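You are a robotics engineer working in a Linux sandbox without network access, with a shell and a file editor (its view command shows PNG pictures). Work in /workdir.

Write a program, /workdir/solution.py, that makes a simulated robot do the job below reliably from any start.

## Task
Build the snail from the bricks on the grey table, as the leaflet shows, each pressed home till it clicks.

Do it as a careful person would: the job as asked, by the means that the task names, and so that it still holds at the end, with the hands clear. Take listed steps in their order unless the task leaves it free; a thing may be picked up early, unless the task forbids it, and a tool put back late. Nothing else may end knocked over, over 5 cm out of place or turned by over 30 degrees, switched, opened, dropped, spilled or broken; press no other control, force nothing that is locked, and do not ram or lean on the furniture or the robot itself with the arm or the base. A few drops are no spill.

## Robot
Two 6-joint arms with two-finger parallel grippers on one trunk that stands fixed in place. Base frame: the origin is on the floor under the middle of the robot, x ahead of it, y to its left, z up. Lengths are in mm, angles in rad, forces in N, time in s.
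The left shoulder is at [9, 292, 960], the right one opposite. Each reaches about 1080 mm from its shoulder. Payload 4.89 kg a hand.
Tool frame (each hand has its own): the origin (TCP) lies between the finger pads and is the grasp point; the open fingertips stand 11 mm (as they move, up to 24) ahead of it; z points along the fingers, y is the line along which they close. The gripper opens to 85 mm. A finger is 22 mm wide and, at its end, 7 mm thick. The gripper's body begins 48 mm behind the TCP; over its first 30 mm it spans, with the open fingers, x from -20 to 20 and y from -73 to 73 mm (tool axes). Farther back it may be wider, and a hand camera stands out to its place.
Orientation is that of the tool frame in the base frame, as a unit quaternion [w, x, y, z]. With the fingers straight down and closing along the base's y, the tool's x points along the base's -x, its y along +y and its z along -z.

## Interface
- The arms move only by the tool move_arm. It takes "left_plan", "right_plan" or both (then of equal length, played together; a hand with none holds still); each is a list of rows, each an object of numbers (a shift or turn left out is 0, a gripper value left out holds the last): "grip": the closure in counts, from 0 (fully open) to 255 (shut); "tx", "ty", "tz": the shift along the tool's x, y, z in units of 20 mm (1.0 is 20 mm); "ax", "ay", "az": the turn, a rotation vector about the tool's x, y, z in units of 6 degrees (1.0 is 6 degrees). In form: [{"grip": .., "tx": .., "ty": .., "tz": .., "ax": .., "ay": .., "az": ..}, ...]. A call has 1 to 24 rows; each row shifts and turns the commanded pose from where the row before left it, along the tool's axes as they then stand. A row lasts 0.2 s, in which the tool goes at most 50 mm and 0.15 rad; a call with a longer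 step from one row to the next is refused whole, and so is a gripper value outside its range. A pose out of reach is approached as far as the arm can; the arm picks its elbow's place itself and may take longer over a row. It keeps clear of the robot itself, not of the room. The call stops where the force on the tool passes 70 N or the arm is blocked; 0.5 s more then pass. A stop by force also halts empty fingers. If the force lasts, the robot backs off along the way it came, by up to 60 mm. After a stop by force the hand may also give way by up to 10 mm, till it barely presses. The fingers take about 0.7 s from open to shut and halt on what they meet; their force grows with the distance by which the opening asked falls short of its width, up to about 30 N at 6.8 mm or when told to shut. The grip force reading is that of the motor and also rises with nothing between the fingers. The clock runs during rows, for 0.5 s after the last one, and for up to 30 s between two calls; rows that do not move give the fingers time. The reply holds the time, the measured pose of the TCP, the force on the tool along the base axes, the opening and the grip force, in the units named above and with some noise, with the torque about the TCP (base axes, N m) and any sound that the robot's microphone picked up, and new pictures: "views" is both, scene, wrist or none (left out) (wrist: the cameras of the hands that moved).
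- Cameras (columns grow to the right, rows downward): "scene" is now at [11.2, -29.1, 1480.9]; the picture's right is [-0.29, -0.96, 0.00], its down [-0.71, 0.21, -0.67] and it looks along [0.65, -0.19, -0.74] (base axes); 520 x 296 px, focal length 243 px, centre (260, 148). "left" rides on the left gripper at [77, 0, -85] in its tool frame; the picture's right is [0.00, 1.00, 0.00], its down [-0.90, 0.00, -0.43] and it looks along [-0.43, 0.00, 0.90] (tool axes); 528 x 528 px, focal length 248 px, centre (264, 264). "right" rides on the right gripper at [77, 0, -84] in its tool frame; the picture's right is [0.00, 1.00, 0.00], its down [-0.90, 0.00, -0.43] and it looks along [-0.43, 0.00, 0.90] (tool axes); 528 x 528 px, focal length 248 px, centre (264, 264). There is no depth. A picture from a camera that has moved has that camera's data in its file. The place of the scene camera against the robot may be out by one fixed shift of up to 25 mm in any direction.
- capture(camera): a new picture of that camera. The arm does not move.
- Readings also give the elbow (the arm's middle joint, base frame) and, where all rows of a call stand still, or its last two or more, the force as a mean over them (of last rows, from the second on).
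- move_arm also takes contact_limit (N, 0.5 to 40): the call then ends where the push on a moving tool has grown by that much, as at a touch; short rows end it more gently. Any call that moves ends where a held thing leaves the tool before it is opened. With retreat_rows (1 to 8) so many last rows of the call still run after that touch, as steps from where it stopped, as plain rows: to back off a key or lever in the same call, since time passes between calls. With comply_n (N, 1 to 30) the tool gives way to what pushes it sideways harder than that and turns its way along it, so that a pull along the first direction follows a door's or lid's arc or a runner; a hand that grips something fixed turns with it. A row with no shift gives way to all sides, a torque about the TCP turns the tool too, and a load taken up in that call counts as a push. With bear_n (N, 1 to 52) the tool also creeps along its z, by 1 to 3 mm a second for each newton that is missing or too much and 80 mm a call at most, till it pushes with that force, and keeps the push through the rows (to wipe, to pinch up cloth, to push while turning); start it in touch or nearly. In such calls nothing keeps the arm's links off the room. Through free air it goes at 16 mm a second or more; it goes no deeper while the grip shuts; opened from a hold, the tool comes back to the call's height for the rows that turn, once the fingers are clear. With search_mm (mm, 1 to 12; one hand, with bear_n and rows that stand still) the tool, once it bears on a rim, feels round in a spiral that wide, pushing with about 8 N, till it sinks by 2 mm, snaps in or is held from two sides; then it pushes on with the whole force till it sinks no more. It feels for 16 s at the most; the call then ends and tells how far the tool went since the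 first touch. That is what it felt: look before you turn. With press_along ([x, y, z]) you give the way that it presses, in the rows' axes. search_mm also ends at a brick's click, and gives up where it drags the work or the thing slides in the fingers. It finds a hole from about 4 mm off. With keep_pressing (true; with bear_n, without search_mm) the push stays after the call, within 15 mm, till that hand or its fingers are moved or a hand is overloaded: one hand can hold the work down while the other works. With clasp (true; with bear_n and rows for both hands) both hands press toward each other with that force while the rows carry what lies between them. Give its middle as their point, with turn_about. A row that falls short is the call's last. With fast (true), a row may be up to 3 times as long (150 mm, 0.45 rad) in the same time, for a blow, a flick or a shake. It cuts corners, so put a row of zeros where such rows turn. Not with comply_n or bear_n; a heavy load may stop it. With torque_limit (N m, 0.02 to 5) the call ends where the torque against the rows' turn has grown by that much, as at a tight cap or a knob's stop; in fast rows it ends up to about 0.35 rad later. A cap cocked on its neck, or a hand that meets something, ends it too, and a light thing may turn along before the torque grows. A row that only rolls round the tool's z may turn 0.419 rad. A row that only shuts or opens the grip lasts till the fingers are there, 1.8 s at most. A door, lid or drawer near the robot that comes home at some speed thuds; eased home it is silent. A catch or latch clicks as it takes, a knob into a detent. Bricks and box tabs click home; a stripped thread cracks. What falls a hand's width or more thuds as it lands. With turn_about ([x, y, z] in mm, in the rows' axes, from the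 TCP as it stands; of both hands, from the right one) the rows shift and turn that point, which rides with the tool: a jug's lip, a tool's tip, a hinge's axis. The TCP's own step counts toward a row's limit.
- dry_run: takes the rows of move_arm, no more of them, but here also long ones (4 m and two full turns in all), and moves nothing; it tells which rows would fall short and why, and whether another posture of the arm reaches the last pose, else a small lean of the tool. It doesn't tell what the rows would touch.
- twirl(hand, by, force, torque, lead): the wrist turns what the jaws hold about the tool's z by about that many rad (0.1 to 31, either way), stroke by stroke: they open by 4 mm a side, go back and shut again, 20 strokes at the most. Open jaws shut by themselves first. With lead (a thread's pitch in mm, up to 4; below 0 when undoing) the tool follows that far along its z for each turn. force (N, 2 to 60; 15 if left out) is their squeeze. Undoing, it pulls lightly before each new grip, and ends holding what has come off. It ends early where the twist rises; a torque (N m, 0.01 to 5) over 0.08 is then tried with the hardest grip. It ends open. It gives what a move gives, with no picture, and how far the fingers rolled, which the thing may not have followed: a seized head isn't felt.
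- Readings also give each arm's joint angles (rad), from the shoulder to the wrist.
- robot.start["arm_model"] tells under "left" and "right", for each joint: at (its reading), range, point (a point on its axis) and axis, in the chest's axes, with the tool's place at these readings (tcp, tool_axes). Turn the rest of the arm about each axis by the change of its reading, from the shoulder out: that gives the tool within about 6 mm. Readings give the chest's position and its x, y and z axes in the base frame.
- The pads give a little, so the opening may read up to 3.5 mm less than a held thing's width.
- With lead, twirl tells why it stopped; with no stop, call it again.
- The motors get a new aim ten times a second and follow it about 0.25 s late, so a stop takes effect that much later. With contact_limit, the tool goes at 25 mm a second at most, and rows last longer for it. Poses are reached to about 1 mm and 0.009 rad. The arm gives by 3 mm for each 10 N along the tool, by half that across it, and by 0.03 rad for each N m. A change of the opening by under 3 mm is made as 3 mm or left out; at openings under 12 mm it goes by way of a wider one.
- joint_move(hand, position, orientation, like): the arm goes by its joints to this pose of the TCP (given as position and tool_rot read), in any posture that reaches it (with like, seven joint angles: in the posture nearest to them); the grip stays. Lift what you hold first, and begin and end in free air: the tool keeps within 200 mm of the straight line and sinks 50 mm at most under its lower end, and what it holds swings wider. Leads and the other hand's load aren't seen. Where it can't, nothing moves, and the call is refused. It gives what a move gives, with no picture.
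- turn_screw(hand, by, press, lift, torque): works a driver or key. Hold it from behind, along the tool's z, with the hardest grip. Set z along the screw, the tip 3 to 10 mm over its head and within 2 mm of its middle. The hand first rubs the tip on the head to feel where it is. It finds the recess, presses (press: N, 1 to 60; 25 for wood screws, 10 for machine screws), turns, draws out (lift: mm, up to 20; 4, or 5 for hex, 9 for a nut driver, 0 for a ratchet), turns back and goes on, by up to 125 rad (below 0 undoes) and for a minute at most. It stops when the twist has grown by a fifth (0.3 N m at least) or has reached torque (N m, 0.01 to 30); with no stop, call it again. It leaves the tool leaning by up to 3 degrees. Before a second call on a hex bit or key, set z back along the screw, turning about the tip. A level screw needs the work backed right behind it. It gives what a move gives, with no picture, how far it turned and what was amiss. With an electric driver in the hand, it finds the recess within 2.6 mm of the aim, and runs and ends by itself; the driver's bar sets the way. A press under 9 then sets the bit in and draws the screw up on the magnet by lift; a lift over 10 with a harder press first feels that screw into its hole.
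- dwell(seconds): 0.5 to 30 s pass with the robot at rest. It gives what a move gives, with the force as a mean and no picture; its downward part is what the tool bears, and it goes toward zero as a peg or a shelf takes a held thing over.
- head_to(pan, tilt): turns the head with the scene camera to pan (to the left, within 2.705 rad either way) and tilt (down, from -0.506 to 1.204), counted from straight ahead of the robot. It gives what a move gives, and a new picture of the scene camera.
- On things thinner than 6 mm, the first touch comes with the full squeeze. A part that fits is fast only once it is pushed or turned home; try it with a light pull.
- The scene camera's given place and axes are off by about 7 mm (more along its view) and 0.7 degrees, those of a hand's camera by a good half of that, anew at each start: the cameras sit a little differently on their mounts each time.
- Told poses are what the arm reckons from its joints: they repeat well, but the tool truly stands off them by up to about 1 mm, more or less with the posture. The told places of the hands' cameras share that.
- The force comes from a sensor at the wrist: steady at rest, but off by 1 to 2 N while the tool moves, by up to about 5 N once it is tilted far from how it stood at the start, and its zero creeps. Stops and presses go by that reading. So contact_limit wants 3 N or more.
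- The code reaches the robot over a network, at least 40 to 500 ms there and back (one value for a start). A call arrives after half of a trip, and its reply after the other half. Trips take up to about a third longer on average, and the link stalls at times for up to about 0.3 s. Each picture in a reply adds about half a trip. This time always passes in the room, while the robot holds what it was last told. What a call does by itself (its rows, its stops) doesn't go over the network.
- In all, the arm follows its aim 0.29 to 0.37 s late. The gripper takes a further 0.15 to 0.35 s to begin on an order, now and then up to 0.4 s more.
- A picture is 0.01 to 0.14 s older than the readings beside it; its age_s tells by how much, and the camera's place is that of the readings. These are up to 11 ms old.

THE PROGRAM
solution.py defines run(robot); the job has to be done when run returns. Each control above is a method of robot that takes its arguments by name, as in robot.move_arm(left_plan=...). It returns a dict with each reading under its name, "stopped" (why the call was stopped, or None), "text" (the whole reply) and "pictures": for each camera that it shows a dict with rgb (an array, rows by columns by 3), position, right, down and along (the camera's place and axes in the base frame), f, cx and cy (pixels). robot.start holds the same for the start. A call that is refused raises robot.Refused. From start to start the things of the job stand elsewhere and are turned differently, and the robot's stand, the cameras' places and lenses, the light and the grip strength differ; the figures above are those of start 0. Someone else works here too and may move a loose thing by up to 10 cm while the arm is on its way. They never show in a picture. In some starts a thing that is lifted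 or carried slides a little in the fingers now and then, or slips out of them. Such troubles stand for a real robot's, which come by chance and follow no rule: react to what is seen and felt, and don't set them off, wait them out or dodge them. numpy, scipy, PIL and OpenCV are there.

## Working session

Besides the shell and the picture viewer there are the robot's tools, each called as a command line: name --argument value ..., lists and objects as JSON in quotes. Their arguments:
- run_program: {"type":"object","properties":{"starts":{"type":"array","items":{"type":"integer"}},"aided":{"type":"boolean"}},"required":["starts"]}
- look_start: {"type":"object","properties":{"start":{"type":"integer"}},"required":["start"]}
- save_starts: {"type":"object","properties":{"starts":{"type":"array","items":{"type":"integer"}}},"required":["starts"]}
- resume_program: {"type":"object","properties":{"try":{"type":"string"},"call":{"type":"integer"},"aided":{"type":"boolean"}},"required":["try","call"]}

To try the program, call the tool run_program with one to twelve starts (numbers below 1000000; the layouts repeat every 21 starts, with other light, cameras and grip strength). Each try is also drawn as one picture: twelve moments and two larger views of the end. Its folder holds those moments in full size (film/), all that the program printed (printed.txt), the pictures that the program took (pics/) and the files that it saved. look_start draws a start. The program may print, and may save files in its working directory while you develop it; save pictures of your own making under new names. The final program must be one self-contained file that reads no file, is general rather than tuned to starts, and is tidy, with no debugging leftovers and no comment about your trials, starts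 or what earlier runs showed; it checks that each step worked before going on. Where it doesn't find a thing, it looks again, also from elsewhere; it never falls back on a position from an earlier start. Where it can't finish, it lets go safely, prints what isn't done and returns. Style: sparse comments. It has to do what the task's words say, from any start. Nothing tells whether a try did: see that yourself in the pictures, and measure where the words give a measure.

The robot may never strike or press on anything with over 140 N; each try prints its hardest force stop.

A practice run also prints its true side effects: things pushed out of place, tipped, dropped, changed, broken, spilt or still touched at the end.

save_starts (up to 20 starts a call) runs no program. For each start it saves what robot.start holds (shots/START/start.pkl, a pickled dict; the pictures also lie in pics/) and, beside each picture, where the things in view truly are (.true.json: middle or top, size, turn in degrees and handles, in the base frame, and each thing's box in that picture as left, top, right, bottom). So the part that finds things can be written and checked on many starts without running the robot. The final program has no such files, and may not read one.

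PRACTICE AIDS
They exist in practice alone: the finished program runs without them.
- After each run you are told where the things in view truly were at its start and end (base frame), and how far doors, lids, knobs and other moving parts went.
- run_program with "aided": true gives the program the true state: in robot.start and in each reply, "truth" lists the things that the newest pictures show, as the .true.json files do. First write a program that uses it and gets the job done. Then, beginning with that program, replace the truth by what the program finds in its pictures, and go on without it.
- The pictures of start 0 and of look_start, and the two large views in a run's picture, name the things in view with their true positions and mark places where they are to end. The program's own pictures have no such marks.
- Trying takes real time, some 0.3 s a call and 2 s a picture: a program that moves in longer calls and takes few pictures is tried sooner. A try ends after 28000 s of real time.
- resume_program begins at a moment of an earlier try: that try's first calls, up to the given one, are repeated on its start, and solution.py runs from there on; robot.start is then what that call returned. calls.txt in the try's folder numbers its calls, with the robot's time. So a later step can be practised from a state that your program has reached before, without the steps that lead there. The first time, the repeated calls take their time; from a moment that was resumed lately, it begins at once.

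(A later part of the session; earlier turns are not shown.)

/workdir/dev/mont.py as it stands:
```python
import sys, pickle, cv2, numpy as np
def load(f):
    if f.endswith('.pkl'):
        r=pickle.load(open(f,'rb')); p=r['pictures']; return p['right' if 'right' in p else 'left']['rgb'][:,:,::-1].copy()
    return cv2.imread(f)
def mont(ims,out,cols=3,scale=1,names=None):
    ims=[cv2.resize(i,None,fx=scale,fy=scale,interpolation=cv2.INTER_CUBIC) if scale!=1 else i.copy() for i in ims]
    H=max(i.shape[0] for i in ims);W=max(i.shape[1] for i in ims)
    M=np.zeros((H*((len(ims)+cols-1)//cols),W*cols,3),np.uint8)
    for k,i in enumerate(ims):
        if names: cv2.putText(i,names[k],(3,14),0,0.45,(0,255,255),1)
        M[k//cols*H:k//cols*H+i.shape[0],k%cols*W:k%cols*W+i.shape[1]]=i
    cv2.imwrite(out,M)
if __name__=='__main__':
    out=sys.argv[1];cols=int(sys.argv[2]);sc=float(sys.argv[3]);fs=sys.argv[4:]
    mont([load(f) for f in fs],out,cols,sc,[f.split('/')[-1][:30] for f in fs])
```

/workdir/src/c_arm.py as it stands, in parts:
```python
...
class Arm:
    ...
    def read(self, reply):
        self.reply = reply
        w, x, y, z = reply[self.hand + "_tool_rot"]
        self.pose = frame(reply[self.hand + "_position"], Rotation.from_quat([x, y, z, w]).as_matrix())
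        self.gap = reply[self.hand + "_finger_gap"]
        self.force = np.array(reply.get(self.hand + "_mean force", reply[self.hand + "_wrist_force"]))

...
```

```bash
cd /workdir; python3 - <<'EOF'
L=open('runs/006_start4/printed.txt').read().split('\n')
o=[]
for l in L:
    if l.startswith('       [') and o: o[-1]+=' '+l.strip()
    else: o.append(l)
import re
for l in o[:82]: print(re.sub(r'\s+',' ',l).replace('gap 31.6','').replace('gap 31.5','')[:170])
EOF
python3 dev/mont.py pics/m1.png 4 0.8 runs/006_start4/v{06,07,08,09,11,12,13,15,16,17,19,21}.pkl
```

```text
58 58 [ 821.68 -323.48 736.24]
56 56 [ 821.94 -323.65 735.91]
58 58 [ 820.58 -326.35 735.75]
60 60 [ 823.07 -323.4 736.36]
mount [ -1.05 3.44 -2.54 -1.18 -0.66 0.5 822.89 -325.88 141.83] 0.15634386326426847
yellow two-by-four brick 1.0 1.0 [ 701.76 -366.77 739.55] [ 703. -366. 740.]
grip [ 701.5 -366.9 769.6] F [-0.02 0.02 -0.15]  
 hold 1.0 1.0 [-0.65 -0.81 -0.14] [ 0.1 -0.42 -0.04]
 plate 23 23 0.6746987951807228 [ 0.37 0.26 -0.02]
 off (0, 0) [-0.43 -0.02] -> [-0.25 -0.25 3.74 -0.06 -0.03 -0.27] [-0.2 -0.1 0.8] True
 off (1, 0) [ 0.99 -0.69] -> [ 1.37 -0.52 3.44 -0.05 -0.03 0.23] [-0.1 0. 0.2] True
 off (2, 0) [1.72 0.64] -> [ 1.8 0.71 3.64 -0.05 -0.03 0.23] [-0.2 0. 0.6] True
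 off (3, 0) [3.07 0.06] -> [ 3.07 0.06 3.84 -0.06 -0.03 -0.27] [-0.3 0.2 1.3] True
 off (0, 1) [0.45 0.65] -> [-0.29 0.55 3.64 0.27 0.08 0.23] [ 0. -0.5 0.9] True
 off (0, 2) [-0.31 2.55] -> [ 0.07 2.72 3.84 -0.17 -0.07 -0.27] [-0.2 -0.8 1.2] True
 off (0, 3) [-0.3 2.54] -> [-0.01 2.65 3.84 -0.16 -0.07 0.24] [-0.2 0. 1.5] True
 off (0, 0) [-0.07 0.21] -> [ 0.04 0.55 4.14 0.34 0.22 -0.28] [ 0.2 -0.3 0.8] True
 [ 812.3 -315.6 780.6] F [-0.19 -0.17 2.08]  [ 0. 0.57 4.04 0.23 0.19 -0.27]
 [ 812.3 -315.6 780.5] F [-0.86 -0.06 4.32]  [ 0.06 0.59 3.94 0.27 0.08 -0.38]
 [ 812.3 -315.5 780.5] F [-1.57 -0.08 6.3 ]  [ 0.05 0.69 3.94 0.3 -0.03 -0.38]
 [ 812.3 -315.5 780.4] F [-2.26 -0.04 8.12]  [ 0.13 0.65 3.84 0.23 -0.18 -0.49]
 [ 812.4 -315.5 780.3] F [-2.7 -0.2 9.95]  [ 0.21 0.71 3.74 0.23 -0.18 -0.38]
 [ 812.3 -315.6 780.2] F [ 0.5 1.31 11.75]  [ 0.15 0.68 3.64 0.45 -0.1 -0.28]
 [ 812.5 -315.6 780.2] F [-2.92 -0.02 13.81]  [ 0.16 0.69 3.64 0.23 0.19 -0.38]
 [ 812.5 -315.5 780.2] F [-1.37 -0.78 15.49]  [ 0.17 0.92 3.64 0.52 0.04 -0.28]
 [ 812.5 -315.5 780. ] F [-1.79 -0.78 17.24]  [ 0.19 0.87 3.44 0.41 0.01 -0.38]
 [ 812.6 -315.5 780. ] F [-2.44 -0.84 19.18]  [ 0.27 0.93 3.44 0.41 0.01 -0.38]
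 [ 812.6 -315.5 780. ] F [-2.92 -0.82 20.91]  [ 0.27 0.93 3.44 0.41 0.01 -0.28]
 [ 812.6 -315.5 780. ] F [-2.95 -0.83 21.32]  [ 0.27 0.93 3.44 0.41 0.01 -0.28]
 [ 812.8 -315.8 779.1] F [-3.05 0. 22.54]  [ 0.63 0.76 2.54 0.3 -0.03 -0.38]
 [ 812.8 -315.6 778.4] F [-3.78 -0.82 23.68]  [ 0.57 0.94 1.84 0.34 -0.14 -0.38]
 [ 812.9 -315.7 778. ] F [-4.26 -0.76 24.82]  [ 0.71 0.92 1.44 0.34 -0.14 -0.38]
 [ 812.8 -315.8 777.6] F [-4.25 -0.72 24.87]  [ 0.69 0.78 1.04 0.34 -0.14 -0.38]
 [ 812.9 -315.8 777.4] F [-4.93 -0.72 27.02]  [ 0.77 0.84 0.84 0.34 -0.14 -0.38]
 [ 812.9 -315.8 777.4] F [-5.66 -0.79 29.16]  [ 0.82 0.86 0.84 0.38 -0.25 -0.38]
open [ 812.5 -315.7 777. ] F [0.23 0. 0.94] gap 43.7 
 after: plate moved [ 0.19 -0.15 -0.06] brick [-0.96 0.38 3.84] [ 0.4 -0.44 -0.23] 1.0 [811.0, -314.0, 762.0]
blue two-by-four brick 1.0 0.9625 [ 833.83 -511.95 739.48] [ 834. -512. 740.]
grip [ 833.8 -512.4 770. ] F [ 0.26 -0.02 0.32]  
 hold 1.0 1.0 [ 0.79 -1.39 -0.21] [ 0.03 -0.24 -0.3 ]
 plate 21 21 0.6666666666666666 [-0.04 0.06 -0.1 ]
 off (0, 0) [-0.21 -0.64] -> [-0.29 -0.71 6.86 0.01 0.13 -0.13] [-0.1 -0.4 1. ] True
 [ 810.1 -314.7 803. ] F [-0.64 -0.26 2.3 ]  [-0.29 -0.61 6.76 0.05 0.03 -0.13]
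 [ 810.1 -314.7 803. ] F [-1.03 -0.38 4.52]  [-0.29 -0.61 6.76 0.05 0.03 -0.13]
 [ 810.1 -314.7 803. ] F [-1.64 -0.38 6.53]  [-0.29 -0.61 6.76 0.05 0.03 -0.13]
 [ 810.1 -314.7 802.9] F [-2.22 -0.49 8.37]  [-0.29 -0.61 6.66 0.05 0.03 -0.13]
 [ 810.2 -314.7 802.9] F [-2.76 -0.5 10.26]  [-0.21 -0.55 6.66 0.05 0.03 -0.13]
 [ 810.2 -314.7 802.8] F [-3.4 -0.54 12.21]  [-0.21 -0.55 6.56 0.05 0.03 -0.13]
 [ 810.2 -314.6 802.6] F [-3.96 -0.64 14.02]  [-0.27 -0.47 6.36 0.05 0.03 -0.13]
 [ 810.2 -314.6 802.5] F [-4.52 -0.61 15.96]  [-0.27 -0.47 6.26 0.05 0.03 -0.13]
 [ 810.3 -314.6 802.4] F [-5.05 -0.67 17.91]  [-0.2 -0.41 6.16 0.05 0.03 -0.13]
 [ 810.4 -314.4 801.4] F [-4.89 -0.39 18.38]  [-0.24 -0.19 5.16 0.05 0.03 -0.13]
 [ 810.5 -314.4 801.4] F [-4.62 -0.15 18.33]  [-0.12 -0.05 5.16 0.2 -0.04 -0.14]
 [ 810.5 -314.6 799.9] F [-5.06 -0.45 17.92]  {'heard': 'click'} [-0.04 -0.28 3.66 0.05 0.03 -0.13]
 [ 810.6 -314.6 799.9] F [-5.75 -0.22 20.12]  [ 0.12 -0.26 3.66 -0.02 -0.12 -0.13]
 [ 810.6 -314.5 799.6] F [-6.3 -0.17 21.58]  [ 0.06 -0.18 3.36 -0.02 -0.12 -0.13]
 [ 810.7 -314.5 798.9] F [-6.31 -0.43 22.89]  [ 0.11 -0.06 2.66 0.09 -0.08 -0.24]
 [ 811. -314.8 798.3] F [-6.31 -0.46 22.87]  [ 0.53 -0.11 2.06 0.09 -0.08 -0.24]
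 [ 811. -314.8 798. ] F [-3.69 -0.7 23.19]  [ 0.59 -0.09 1.76 0.13 -0.19 -0.24]
 [ 810.9 -314.7 797.5] F [-3.95 -0.6 24.75]  [ 0.51 -0.06 1.26 0.16 -0.3 -0.24]
open [ 810.8 -314.7 797.5] F [ 0.09 -0.02 0.55] gap 44.7 
 after: plate moved [ 0.45 -0.31 -0.31] brick [-0.46 -0.02 3.48] [ 0.69 -0.61 0.09] 1.0 [811.0, -315.0, 781.0]
red two-by-two brick 1.0 1.0 [ 814.97 -448.11 739.6 ] [ 816. -447. 740.]
grip [ 815.5 -448. 770.4] F [-0.15 0.18 0.14]  
 hold 1.0 1.0 [ 0.28 -0.41 -0.56] [ 0.05 0.46 -0.14]
 plate 24 24 0.7159090909090909 [ 0.07 0.22 -0.05]
 off (1.2, 1.0) [1.23 1.39] -> [ 0.99 1.3 7.3 -0.05 -0.29 0.02] [-0.2 0. 1.2] True
 [ 800.6 -304.6 823.4] F [-0.28 0.07 2.75]  [ 0.93 1.28 7.3 -0.09 -0.18 0.02]
 [ 800.7 -304.5 823.4] F [-0.51 0. 4.93]  [ 0.95 1.42 7.3 -0.09 -0.18 0.02]
 [ 800.7 -304.5 823.4] F [-0.79 -0.05 6.88]  [ 0.95 1.42 7.3 -0.09 -0.18 0.02]
 [ 800.8 -304.5 823.4] F [-1.1 -0.05 8.93]  [ 1.03 1.48 7.3 -0.09 -0.18 0.02]
 [ 800.9 -304.5 823.4] F [-1.47 -0.08 11.01]  [ 1.1 1.54 7.3 -0.09 -0.18 0.02]
 [ 800.9 -304.4 823.4] F [-2. -0.16 13.07]  [ 1.04 1.62 7.3 -0.09 -0.18 0.02]
 [ 800.9 -304.4 823.4] F [-2.76 -0.12 15.01]  [ 1.04 1.62 7.3 -0.09 -0.18 0.02]
 [ 800.9 -304.4 823.3] F [-3.46 -0.11 16.98]  [ 1.12 1.58 7.2 -0.16 -0.33 -0.09]
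 [ 800.9 -304.6 823.3] F [-3.84 1.16 18.69]  [ 1.2 1.55 7.19 0.06 -0.25 0.02]
 [ 801.2 -304.3 820.5] F [-3.84 0.58 17.96]  [ 1.33 1.93 4.4 -0.01 -0.4 0.02]
 [ 801.2 -304.3 820.4] F [-3.32 1.79 16.62]  [ 1.33 1.93 4.3 -0.01 -0.4 0.02]
 [ 801.2 -304.3 820.4] F [-3.94 1.8 18.66]  [ 1.33 1.93 4.3 -0.01 -0.4 0.02]
 [ 801.3 -304.3 820.4] F [-4.54 1.82 20.45]  [ 1.39 2.05 4.29 0.09 -0.36 0.02]
 [ 801.4 -304.1 820.1] F [-4.71 2.42 21.88]  [ 1.43 2.23 4. 0.02 -0.51 0.02]
 [ 801.7 -304.2 818.8] F [-4.9 1.66 21.81]  [ 1.73 2.34 2.7 0.02 -0.51 0.02]
```

View /workdir/pics/m1.png

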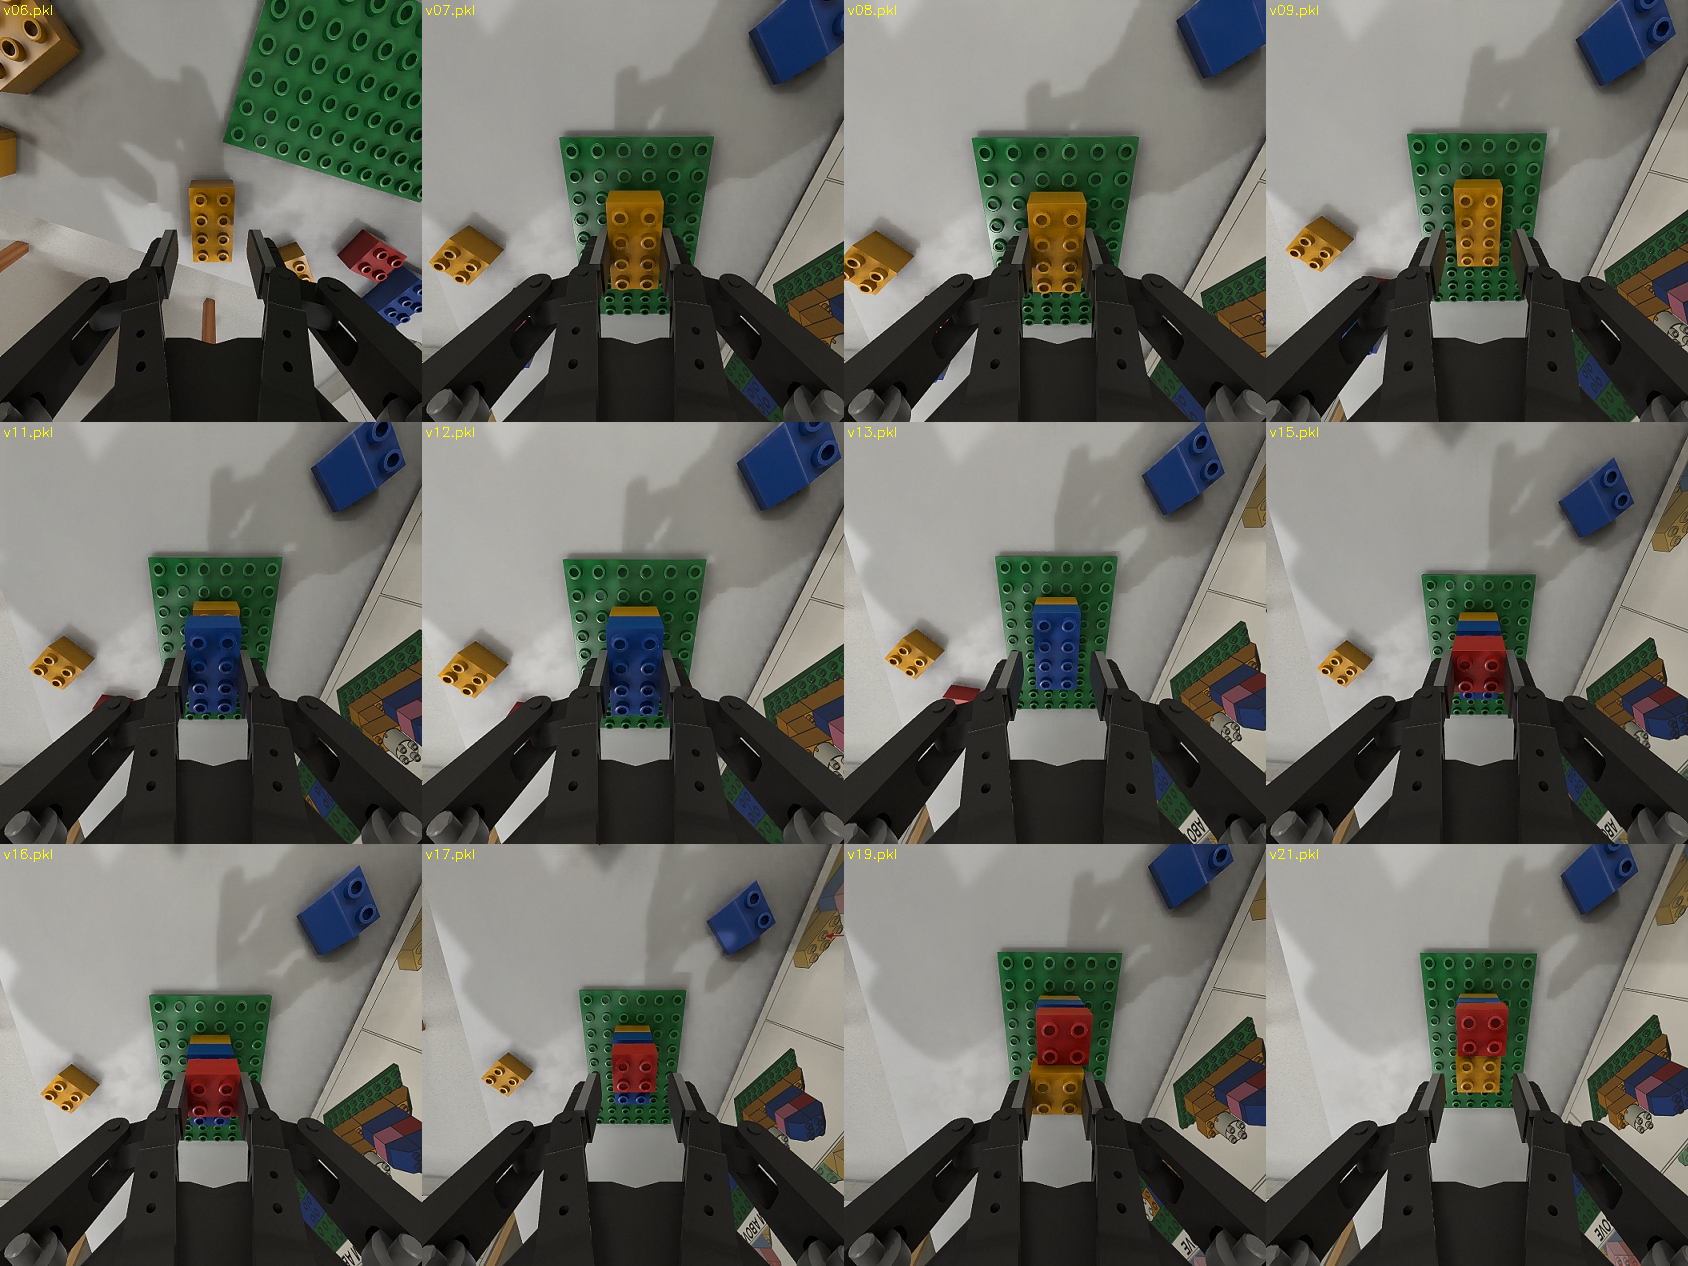

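```bash
cd /workdir; ls; ls src dev runs shots | head -100; cat src/a_core.py
```

```text
dev
pics
runs
shots
solution.py
src
start0
dev:
cal0.py
e1.py
e2.py
e3.py
e4.py
lib0.py
mont.py
t1.py
t2.py
truth.py

runs:
002_start1
003_start2
004_start0
005_start2
006_start4

shots:
0
1
10
11
12
13
14
15
16
17
18
19
2
3
4
5
6
7
8
9

src:
a_core.py
b_vision.py
c_arm.py
"""Builds the leaflet's snail with one arm and its hand camera. Lengths in mm, angles in rad."""
import itertools

import cv2
import numpy as np
from scipy.optimize import least_squares
from scipy.spatial import ConvexHull
from scipy.spatial.transform import Rotation

PITCH, HIGH, STUD, THICK = 16.0, 19.2, 4.2, 6.4
RING_IN, RING_OUT = 3.0, 4.7
UP = np.array([0.0, 0.0, 1.0])


class GiveUp(Exception):
    pass


# ---------------------------------------------------------------- geometry

def norm(v):
    return np.linalg.norm(v, axis=-1)


def unit(v):
    return v / np.maximum(norm(v), 1e-9)[..., None]


def wrap(angle, period=2 * np.pi):
    return (angle + period / 2) % period - period / 2


def heading(angle):
    return np.array([np.cos(angle), np.sin(angle), 0.0])


def turn(vector):
    return cv2.Rodrigues(np.array(vector, float))[0]


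def rotvec(matrix):
    return Rotation.from_matrix(matrix).as_rotvec()


def frame(origin=(0, 0, 0), axes=None):
    T = np.eye(4)
    T[:3, 3] = origin
    if axes is not None:
        T[:3, :3] = axes
    return T


def flat(x, y, z, yaw):
    return frame((x, y, z), turn((0, 0, yaw)))


def nudge(step):
    return frame(step[:3], turn(step[3:]))


def inv(T):
    return frame(-T[:3, :3].T @ T[:3, 3], T[:3, :3].T)


def apply(T, points):
    return np.asarray(points) @ T[:3, :3].T + T[:3, 3]


def yaw_of(T):
    return np.arctan2(T[1, 0], T[0, 0])


def box(xs, ys, zs):
    return np.array(list(itertools.product(xs, ys, zs)), float)


class Shape:
    """A convex body with studs on top; the origin is the middle of its underside."""

    def __init__(self, corners, studs, symmetry):
        self.corners, self.studs, self.symmetry = corners, studs, symmetry
        self.size = np.ptp(corners, axis=0)
        hull = ConvexHull(corners)
        self.planes = np.unique(hull.equations.round(6), axis=0)
        normals, samples = hull.equations[:, :3], []
        for i, k in itertools.product(range(len(normals)), range(3)):
            j = hull.neighbors[i, k]
            if j > i and normals[i] @ normals[j] < 0.999:
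                a, b = corners[np.delete(hull.simplices[i], k)]
                count = int(np.clip(norm(b - a) / 3, 1, 24))
                for s in (np.arange(count) + 0.5) / count:
                    samples.append([a + (b - a) * (0.04 + 0.92 * s), unit(b - a), normals[i], normals[j]])
        self.edge, self.tangent, self.face_a, self.face_b = np.array(samples).transpose(1, 0, 2)
        self.sharp = (self.face_a * self.face_b).sum(1) < 0.9

    def hides(self, eye, points):
        """Which points lie behind the body or a stud, all given in the shape's own frame."""
        rays = points - eye
        out = self.planes[:, :3] @ eye + self.planes[:, 3] + 0.3
        rate = rays @ self.planes[:, :3].T
        t = -out / np.where(abs(rate) < 1e-9, 1e-9, rate)
        hidden = np.where(rate < 0, t, 0).max(1) < np.where(rate >= 0, t, 1).min(1).clip(max=1)
        for level in self.studs[0, 2] - np.array([0.3, STUD / 2]):
            t = (level - eye[2]) / np.where(abs(rays[:, 2]) < 1e-9, 1e-9, rays[:, 2])
            crossing = eye[:2] + t[:, None] * rays[:, :2]
            near = norm(crossing[:, None] - self.studs[:, :2]).min(1) < RING_OUT + 0.5
            hidden |= near & (t > 0) & (t < 1)
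        return hidden


def make_shapes():
    def grid(nx, ny, height):
        return box((np.arange(nx) - (nx - 1) / 2) * PITCH, (np.arange(ny) - (ny - 1) / 2) * PITCH, [height + STUD])

    def block(nx, ny, height):
        x, y = nx * PITCH / 2 - 0.1, ny * PITCH / 2 - 0.1
        return Shape(box((-x, x), (-y, y), (0, height)), grid(nx, ny, height), np.pi / (2 if nx == ny else 1))

    r = PITCH - 0.1
    profile = [(-r, 0), (r, 0), (r, 6.8), (0, HIGH), (-r, HIGH)]
    slope = np.array([(x, y, z) for x, z in profile for y in (-r, r)])
    drum = np.array([heading(a) * r + UP * z for a in np.arange(24) * np.pi / 12 for z in (0, HIGH)])
    return {"2x2": block(2, 2, HIGH), "2x3": block(3, 2, HIGH), "2x4": block(4, 2, HIGH),
            "slope": Shape(slope, grid(2, 2, HIGH)[:2], 2 * np.pi),
            "round": Shape(drum, grid(2, 2, HIGH), np.pi / 2), "plate": block(10, 6, THICK)}


SHAPES = make_shapes()


def fingertip(gap):
    """How far the fingertips stand ahead of the TCP."""
    return float(np.interp(gap, (0, 18, 33, 48, 65, 85), (24.0, 24.2, 23.3, 21.3, 17.5, 11.0)))


def finger_parts(gap):
    """Convex parts of the gripper in the tool frame."""
    g, tip = gap / 2, fingertip(gap)
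    parts = [box((-37, 37), (-32, 32), (-100, -68)), box((-20, 20), (-20, 20), (-70, -48))]
    for s in (-1, 1):
        knuckle = box((-14, 14), (s * (g + 5), s * (g + 27)), (tip - 52, tip - 35))
        parts.append(box((-11, 11), (s * g, s * (g + 7.5)), (tip - 38, tip)))
        parts.append(np.vstack([box((-8, 8), [s * (g + 8)], [tip - 8]),
                                box((-8, 8), (s * g, s * (g + 15)), [tip - 38])]))
        parts.append(np.vstack([box((-20, 20), (s * (g + 1), s * (g + 14)), (tip - 50, tip - 38)),
                                box((-20, 20), (s * 6, s * 20), [-70])]))
        parts.append(np.vstack([knuckle, box((-14, 14), (s * 50, s * (62 + gap / 8)), [tip - 92])]))
    return parts
```

```bash
cd /workdir; cat src/b_vision.py; cat src/c_arm.py
```

```text
# ---------------------------------------------------------------- pictures

def told_camera(picture):
    u, _, vt = np.linalg.svd(np.array([picture[k] for k in ("right", "down", "along")], float).T)
    return frame(picture["position"], u @ vt)


class View:
    """A picture with its camera's pose and a mask of what the gripper leaves free."""

    def __init__(self, picture, mount=np.eye(4), tool=None, gap=85.0):
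        self.rgb = np.asarray(picture["rgb"], np.float32)
        self.f, self.centre = float(picture["f"]), np.array([picture["cx"], picture["cy"]]) - 0.5
        self.told, self.tool = told_camera(picture), tool
        self.remount(mount)
        self.bright = np.log(cv2.GaussianBlur(self.rgb.max(2), (0, 0), 0.6) + 12)
        red, green, blue = cv2.split(cv2.GaussianBlur(self.rgb, (0, 0), 0.6))
        self.tones = cv2.merge([red - green, green - blue, (red + green + blue) / 4])
        self.free = np.ones(self.rgb.shape[:2], np.uint8)
        if tool is not None:
            for part in finger_parts(gap):
                self.paint(self.free, apply(tool, part), 0)
            self.free = cv2.erode(self.free, np.ones((5, 5), np.uint8))

    def remount(self, mount):
        self.pose = self.told @ mount
        self.eye = self.pose[:3, 3]

    def project(self, points):
        local = (points - self.eye) @ self.pose[:3, :3]
        return self.centre + self.f * local[..., :2] / np.maximum(local[..., 2:], 1.0)

    def rays(self, pixels):
        xy = (np.asarray(pixels, float) - self.centre) / self.f
        return xy @ self.pose[:3, :2].T + self.pose[:3, 2]

    def on_level(self, pixels, z):
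        rays = self.rays(pixels)
        return self.eye + rays * (z - self.eye[2]) / np.minimum(rays[..., 2:], -1e-3)

    def paint(self, image, points, value, corner=(0, 0)):
        outline = (np.clip(self.project(points) - corner, -1e4, 1e4) * 16).astype(np.int32)
        cv2.fillConvexPoly(image, cv2.convexHull(outline), value, shift=4)

    def shows(self, points, blockers=()):
        seen = sample(self.free, self.project(points), cv2.INTER_NEAREST) > 0
        seen &= (points - self.eye) @ self.pose[:3, 2] > 20
        for shape, T in blockers:
            back = inv(T)
            seen &= ~shape.hides(apply(back, self.eye), apply(back, points))
        return seen


def sample(image, pixels, how=cv2.INTER_LINEAR):
    grid = np.ascontiguousarray(np.clip(pixels, -9, 9e3), np.float32)
    values = cv2.remap(image, grid.reshape(-1, grid.shape[-2], 2), None, how)
    return values.reshape(grid.shape[:-1] + image.shape[2:])


class StudMap:
    """How much each place of a plane looks like the bright rim of a hollow stud."""

    def __init__(self, view, plane, half, step=0.25):
        self.step, self.first = step, -np.array(half, float) - 7
        xs, ys = (np.arange(a, -a, step) for a in self.first)
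        points = np.stack(np.broadcast_arrays(xs[None], ys[:, None], 0.0), -1)
        pixels = np.clip(view.project(apply(plane, points)), -9, 9e3).astype(np.float32)
        self.image = cv2.remap(view.bright, pixels, None, cv2.INTER_CUBIC, borderMode=cv2.BORDER_REPLICATE)
        reach = np.arange(-round(7 / step), round(7 / step) + 1) * step
        radius = np.hypot(reach[None], reach[:, None])
        bands = [np.exp(-((radius - r) / 0.6) ** 2) for r in (3.85, 2.1, 5.6)]
        kernel = sum(w * band / band.sum() for w, band in zip((1, -0.6, -0.4), bands))
        self.score = cv2.filter2D(self.image, -1, kernel.astype(np.float32))

    def at(self, xy):
        return sample(self.score, (xy - self.first) / self.step)

    def roundness(self, xy):
        """Contrast between rim and hole that holds for three quarters of the way round."""
        ring = np.array([heading(a)[:2] for a in np.arange(16) * np.pi / 8])
        rim, hole = (sample(self.image, (xy[:, None] + ring * r - self.first) / self.step) for r in (3.85, 2.1))
        return np.quantile(rim - hole, 0.25, axis=1)

    def peaks(self, xy, reach):
        """The best place near each point, and whether it is a clear stud."""
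        n = int(reach / self.step) + 1
        cells = np.round((xy - self.first) / self.step).astype(int)
        found, clear = xy.copy(), np.zeros(len(xy), bool)
        for k, (i, j) in enumerate(cells):
            patch = self.score[j - n:j + n + 1, i - n:i + n + 1]
            b, a = np.unravel_index(patch.argmax(), patch.shape)
            if 0 < min(a, b) and max(a, b) < 2 * n and patch[b, a] > 0.04:
                lines = patch[b, a - 1:a + 2], patch[b - 1:b + 2, a]
                fine = [(v[2] - v[0]) / (2 * (2 * v[1] - v[0] - v[2]) + 1e-9) for v in lines]
                found[k] = self.first + (np.array([i + a - n, j + b - n]) + fine) * self.step
                clear[k] = True
        return found, clear & (self.roundness(found) > 0.015)


def find_studs(view, shape, T, blockers, reach):
    """Index and pixel of each stud that is found, and the number that should be in view."""
    rims = shape.studs[:, None] + box((-4, 4), (-4, 4), [0])
    seen = np.flatnonzero(view.shows(apply(T, rims.reshape(-1, 3)), blockers).reshape(-1, 4).all(1))
    if not len(seen) or (view.eye - T[:3, 3]) @ T[:3, 2] < 0.35 * norm(view.eye - T[:3, 3]):
        return seen[:0], np.zeros((0, 2)), 0
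    plane = T @ frame(UP * shape.studs[0, 2])
    xy, clear = StudMap(view, plane, shape.size[:2] / 2).peaks(shape.studs[seen, :2], reach)
    return seen[clear], view.project(apply(plane, np.c_[xy, np.zeros(len(xy))]))[clear], len(seen)


def find_edges(view, shape, T, blockers, reach):
    """Model points on visible edges, their normals in the picture, the edge pixels found, and their strength."""
    eye = apply(inv(T), view.eye)
    sight = unit(eye - shape.edge)
    a, b = (shape.face_a * sight).sum(1), (shape.face_b * sight).sum(1)
    use = np.where(shape.sharp, (np.maximum(a, b) > 0.03) & (abs(np.minimum(a, b)) > 0.08), a * b < 0)
    use[use] = view.shows(apply(T, shape.edge[use]), [(shape, T), *blockers]) if use.any() else []
    points = shape.edge[use]
    if not len(points):
        return points, np.zeros((0, 2)), np.zeros((0, 2)), np.zeros(0, bool)
    pixels = view.project(apply(T, points))
    along = unit(view.project(apply(T, points + shape.tangent[use])) - pixels)
    normals = along[:, ::-1] * (1, -1)
    steps = np.arange(-reach - 0.5, reach + 0.51, 0.25)
    line = pixels[:, None] + steps[:, None] * normals[:, None]
    profile = sum(sample(view.tones, line + s * along[:, None], cv2.INTER_CUBIC) for s in (-1, 0, 1)) / 3
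    change = norm(profile[:, 4:] - profile[:, :-4])
    peak = (change[:, 1:-1] >= change[:, 2:]) & (change[:, 1:-1] > change[:, :-2])
    best = (change[:, 1:-1] * peak * np.exp(-(steps[3:-3] / reach) ** 2)).argmax(1)
    rows = np.arange(len(points))
    low, mid, high = (change[rows, best + k] for k in range(3))
    offset = steps[3:-3][best] + 0.125 * (high - low) / np.maximum(2 * mid - low - high, 1e-6)
    return points, normals, pixels + offset[:, None] * normals, peak[rows, best] & (mid > 3.0)


class Fit:
    """A pose fitted to the studs and edges in one view; sigma holds it near its start, axis by axis."""

    def __init__(self, view, shape, T, sigma, blockers=(), reaches=(3.0, 1.5, 1.0)):
        start, step = T, np.zeros(6)
        scale = view.f / norm(view.eye - T[:3, 3])
        for reach in reaches:
            self.ids, self.pixels, self.due = find_studs(view, shape, T, blockers, reach + 0.3)
            points, normals, pixels, strong = find_edges(view, shape, T, blockers, max(1.5, reach * scale))

            def misses(x):
                pose = start @ nudge(x)
                return (view.project(apply(pose, shape.studs[self.ids])) - self.pixels,
                        ((view.project(apply(pose, points)) - pixels) * normals).sum(1))

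            def residuals(x):
                studs, edges = misses(x)
                return np.r_[studs.ravel() / 0.2, edges[strong] / 0.7]

            for tolerance in (reach * 3, reach * 1.5, reach * 1.5):
                r = residuals(step)
                J = np.array([residuals(step + d) - r for d in np.eye(6) * 1e-4]).T * 1e4
                w = 1 / (1 + (r / tolerance) ** 2)
                prior = 1 / np.square(sigma)
                step = step - np.linalg.solve((J.T * w) @ J + np.diag(prior), (J.T * w) @ r + prior * step)
            T = start @ nudge(step)
        studs, edges = misses(step)
        good = norm(studs) < max(0.7, 0.45 * scale)
        self.T, self.ids, self.pixels = T, self.ids[good], self.pixels[good]
        self.stud_share = good.sum() / max(self.due, 1)
        self.edge_count = len(points)
        self.edge_share = (strong & (abs(edges) < max(0.7, 0.4 * scale))).sum() / max(len(points), 1)
        self.dbg = (points, normals, pixels, strong, edges, studs)


# ---------------------------------------------------------------- the arm

FINGERS_DOWN = np.diag([-1.0, 1.0, -1.0])


def tool_pose(position, yaw, pitch=0.0, roll=0.0):
    """Fingers down with the camera looking toward yaw; pitch swings the fingertips that way."""
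    return frame(position, turn((0, 0, yaw)) @ turn((0, -pitch, 0)) @ turn((roll, 0, 0)) @ FINGERS_DOWN)


def raised(T, height):
    return frame(UP * height) @ T


class Arm:
    """One arm: its kinematics, and moves to poses in the base frame."""

    def __init__(self, robot, hand):
        self.robot, self.hand = robot, hand
        self.read(robot.start)
        self.aim = self.pose
        model = robot.start["arm_model"][hand]
        point, axis = np.array(model["point"]), unit(np.array(model["axis"]))
        self.base = point[0] + robot.start["chest position"]
        self.upper, self.fore = (norm(np.cross(point[j] - point[i], axis[1])) for i, j in ((1, 3), (3, 4)))
        self.offset, self.elbow_offset, self.fore_offset = ((point[i] - point[0]) @ axis[1] for i in (5, 3, 4))
        self.link = abs((point[6] - point[5]) @ axis[5])
        self.length = abs((model["tcp"] - point[5]) @ axis[6])
        self.spin_range = min(np.abs(model["range"][6]))

    def read(self, reply):
        self.reply = reply
        w, x, y, z = reply[self.hand + "_tool_rot"]
        self.pose = frame(reply[self.hand + "_position"], Rotation.from_quat([x, y, z, w]).as_matrix())
        self.gap = reply[self.hand + "_finger_gap"]
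        self.force = np.array(reply.get(self.hand + "_mean force", reply[self.hand + "_wrist_force"]))

    def posture(self, T):
        """Wrist, forearm and elbow points, the reach to spare and the last joint's angle."""
        centre = T[:3, 3] - T[:3, 2] * self.length
        out = centre - self.base
        angle = np.arctan2(out[1], out[0]) - np.arcsin(np.clip(self.offset / norm(out[:2]), -1, 1))
        ahead, left = heading(angle), heading(angle + np.pi / 2)
        link = unit(np.cross(T[:3, 2], left))
        joint = centre - link * self.link
        r, z = (joint - self.base) @ ahead, joint[2] - self.base[2]
        span = np.hypot(r, z)
        bend = np.arccos(np.clip((span ** 2 + self.upper ** 2 - self.fore ** 2) / (2 * span * self.upper), -1, 1))
        lift = np.arctan2(z, r) + bend
        elbow = self.base + self.upper * (ahead * np.cos(lift) + UP * np.sin(lift)) + left * self.fore_offset
        spin = np.arctan2(link @ T[:3, 1], -link @ T[:3, 0])
        chain = np.array([centre, joint, joint + left * (self.fore_offset - self.offset), elbow])
        return chain, min(self.upper + self.fore - span, span - 230), spin

    def between(self, A, B, step=45.0, angle=0.14):
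        """Poses along the straight line from A to B, turning the way that the last joint allows."""
        spin = self.posture(A)[2], self.posture(B)[2]
        swing = unit(np.cross(A[:3, 2], B[:3, 2])) * np.arccos(np.clip(A[:3, 2] @ B[:3, 2], -1, 1))
        roll = rotvec((turn(swing) @ A[:3, :3]).T @ B[:3, :3])[2]
        roll = spin[1] - spin[0] + wrap(roll - spin[1] + spin[0])
        count = int(max(norm(B[:3, 3] - A[:3, 3]) / step, np.hypot(norm(swing), roll) / angle)) + 1
        return [frame(A[:3, 3] + (B[:3, 3] - A[:3, 3]) * s, turn(swing * s) @ A[:3, :3] @ turn(UP * roll * s))
                for s in np.arange(1, count + 1) / count]

    def call(self, rows, **options):
        self.read(self.robot.move_arm(**{self.hand + "_plan": rows}, **options))
        return self.reply["stopped"]

    def follow(self, poses, gap=None, look=False, **options):
        """Plays the poses as rows; returns why it was stopped, if it was."""
        rows, before = [], self.aim
        for T in poses:
            step = inv(before) @ T
            values = np.r_[step[:3, 3] / 20, np.degrees(rotvec(step[:3, :3])) / 6]
            rows.append(dict(zip(("tx", "ty", "tz", "ax", "ay", "az"), map(float, values))))
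            before = T
        if gap is not None:
            rows[0]["grip"] = int(np.clip(round((85 - gap) * 3), 0, 255))
        if look:
            rows.append({"tx": 0.0})
        stopped = None
        while rows and not stopped:
            views = {"views": "wrist"} if look and len(rows) <= 24 else {}
            stopped = self.call(rows[:24], **views, **options)
            rows = rows[24:]
        self.aim = self.pose if stopped else before
        return stopped

    def go(self, T, step=45.0, **options):
        return self.follow(self.between(self.aim, T, step), **options)

    def grip(self, gap, look=False):
        return self.follow([self.aim], gap=gap, look=look)
```

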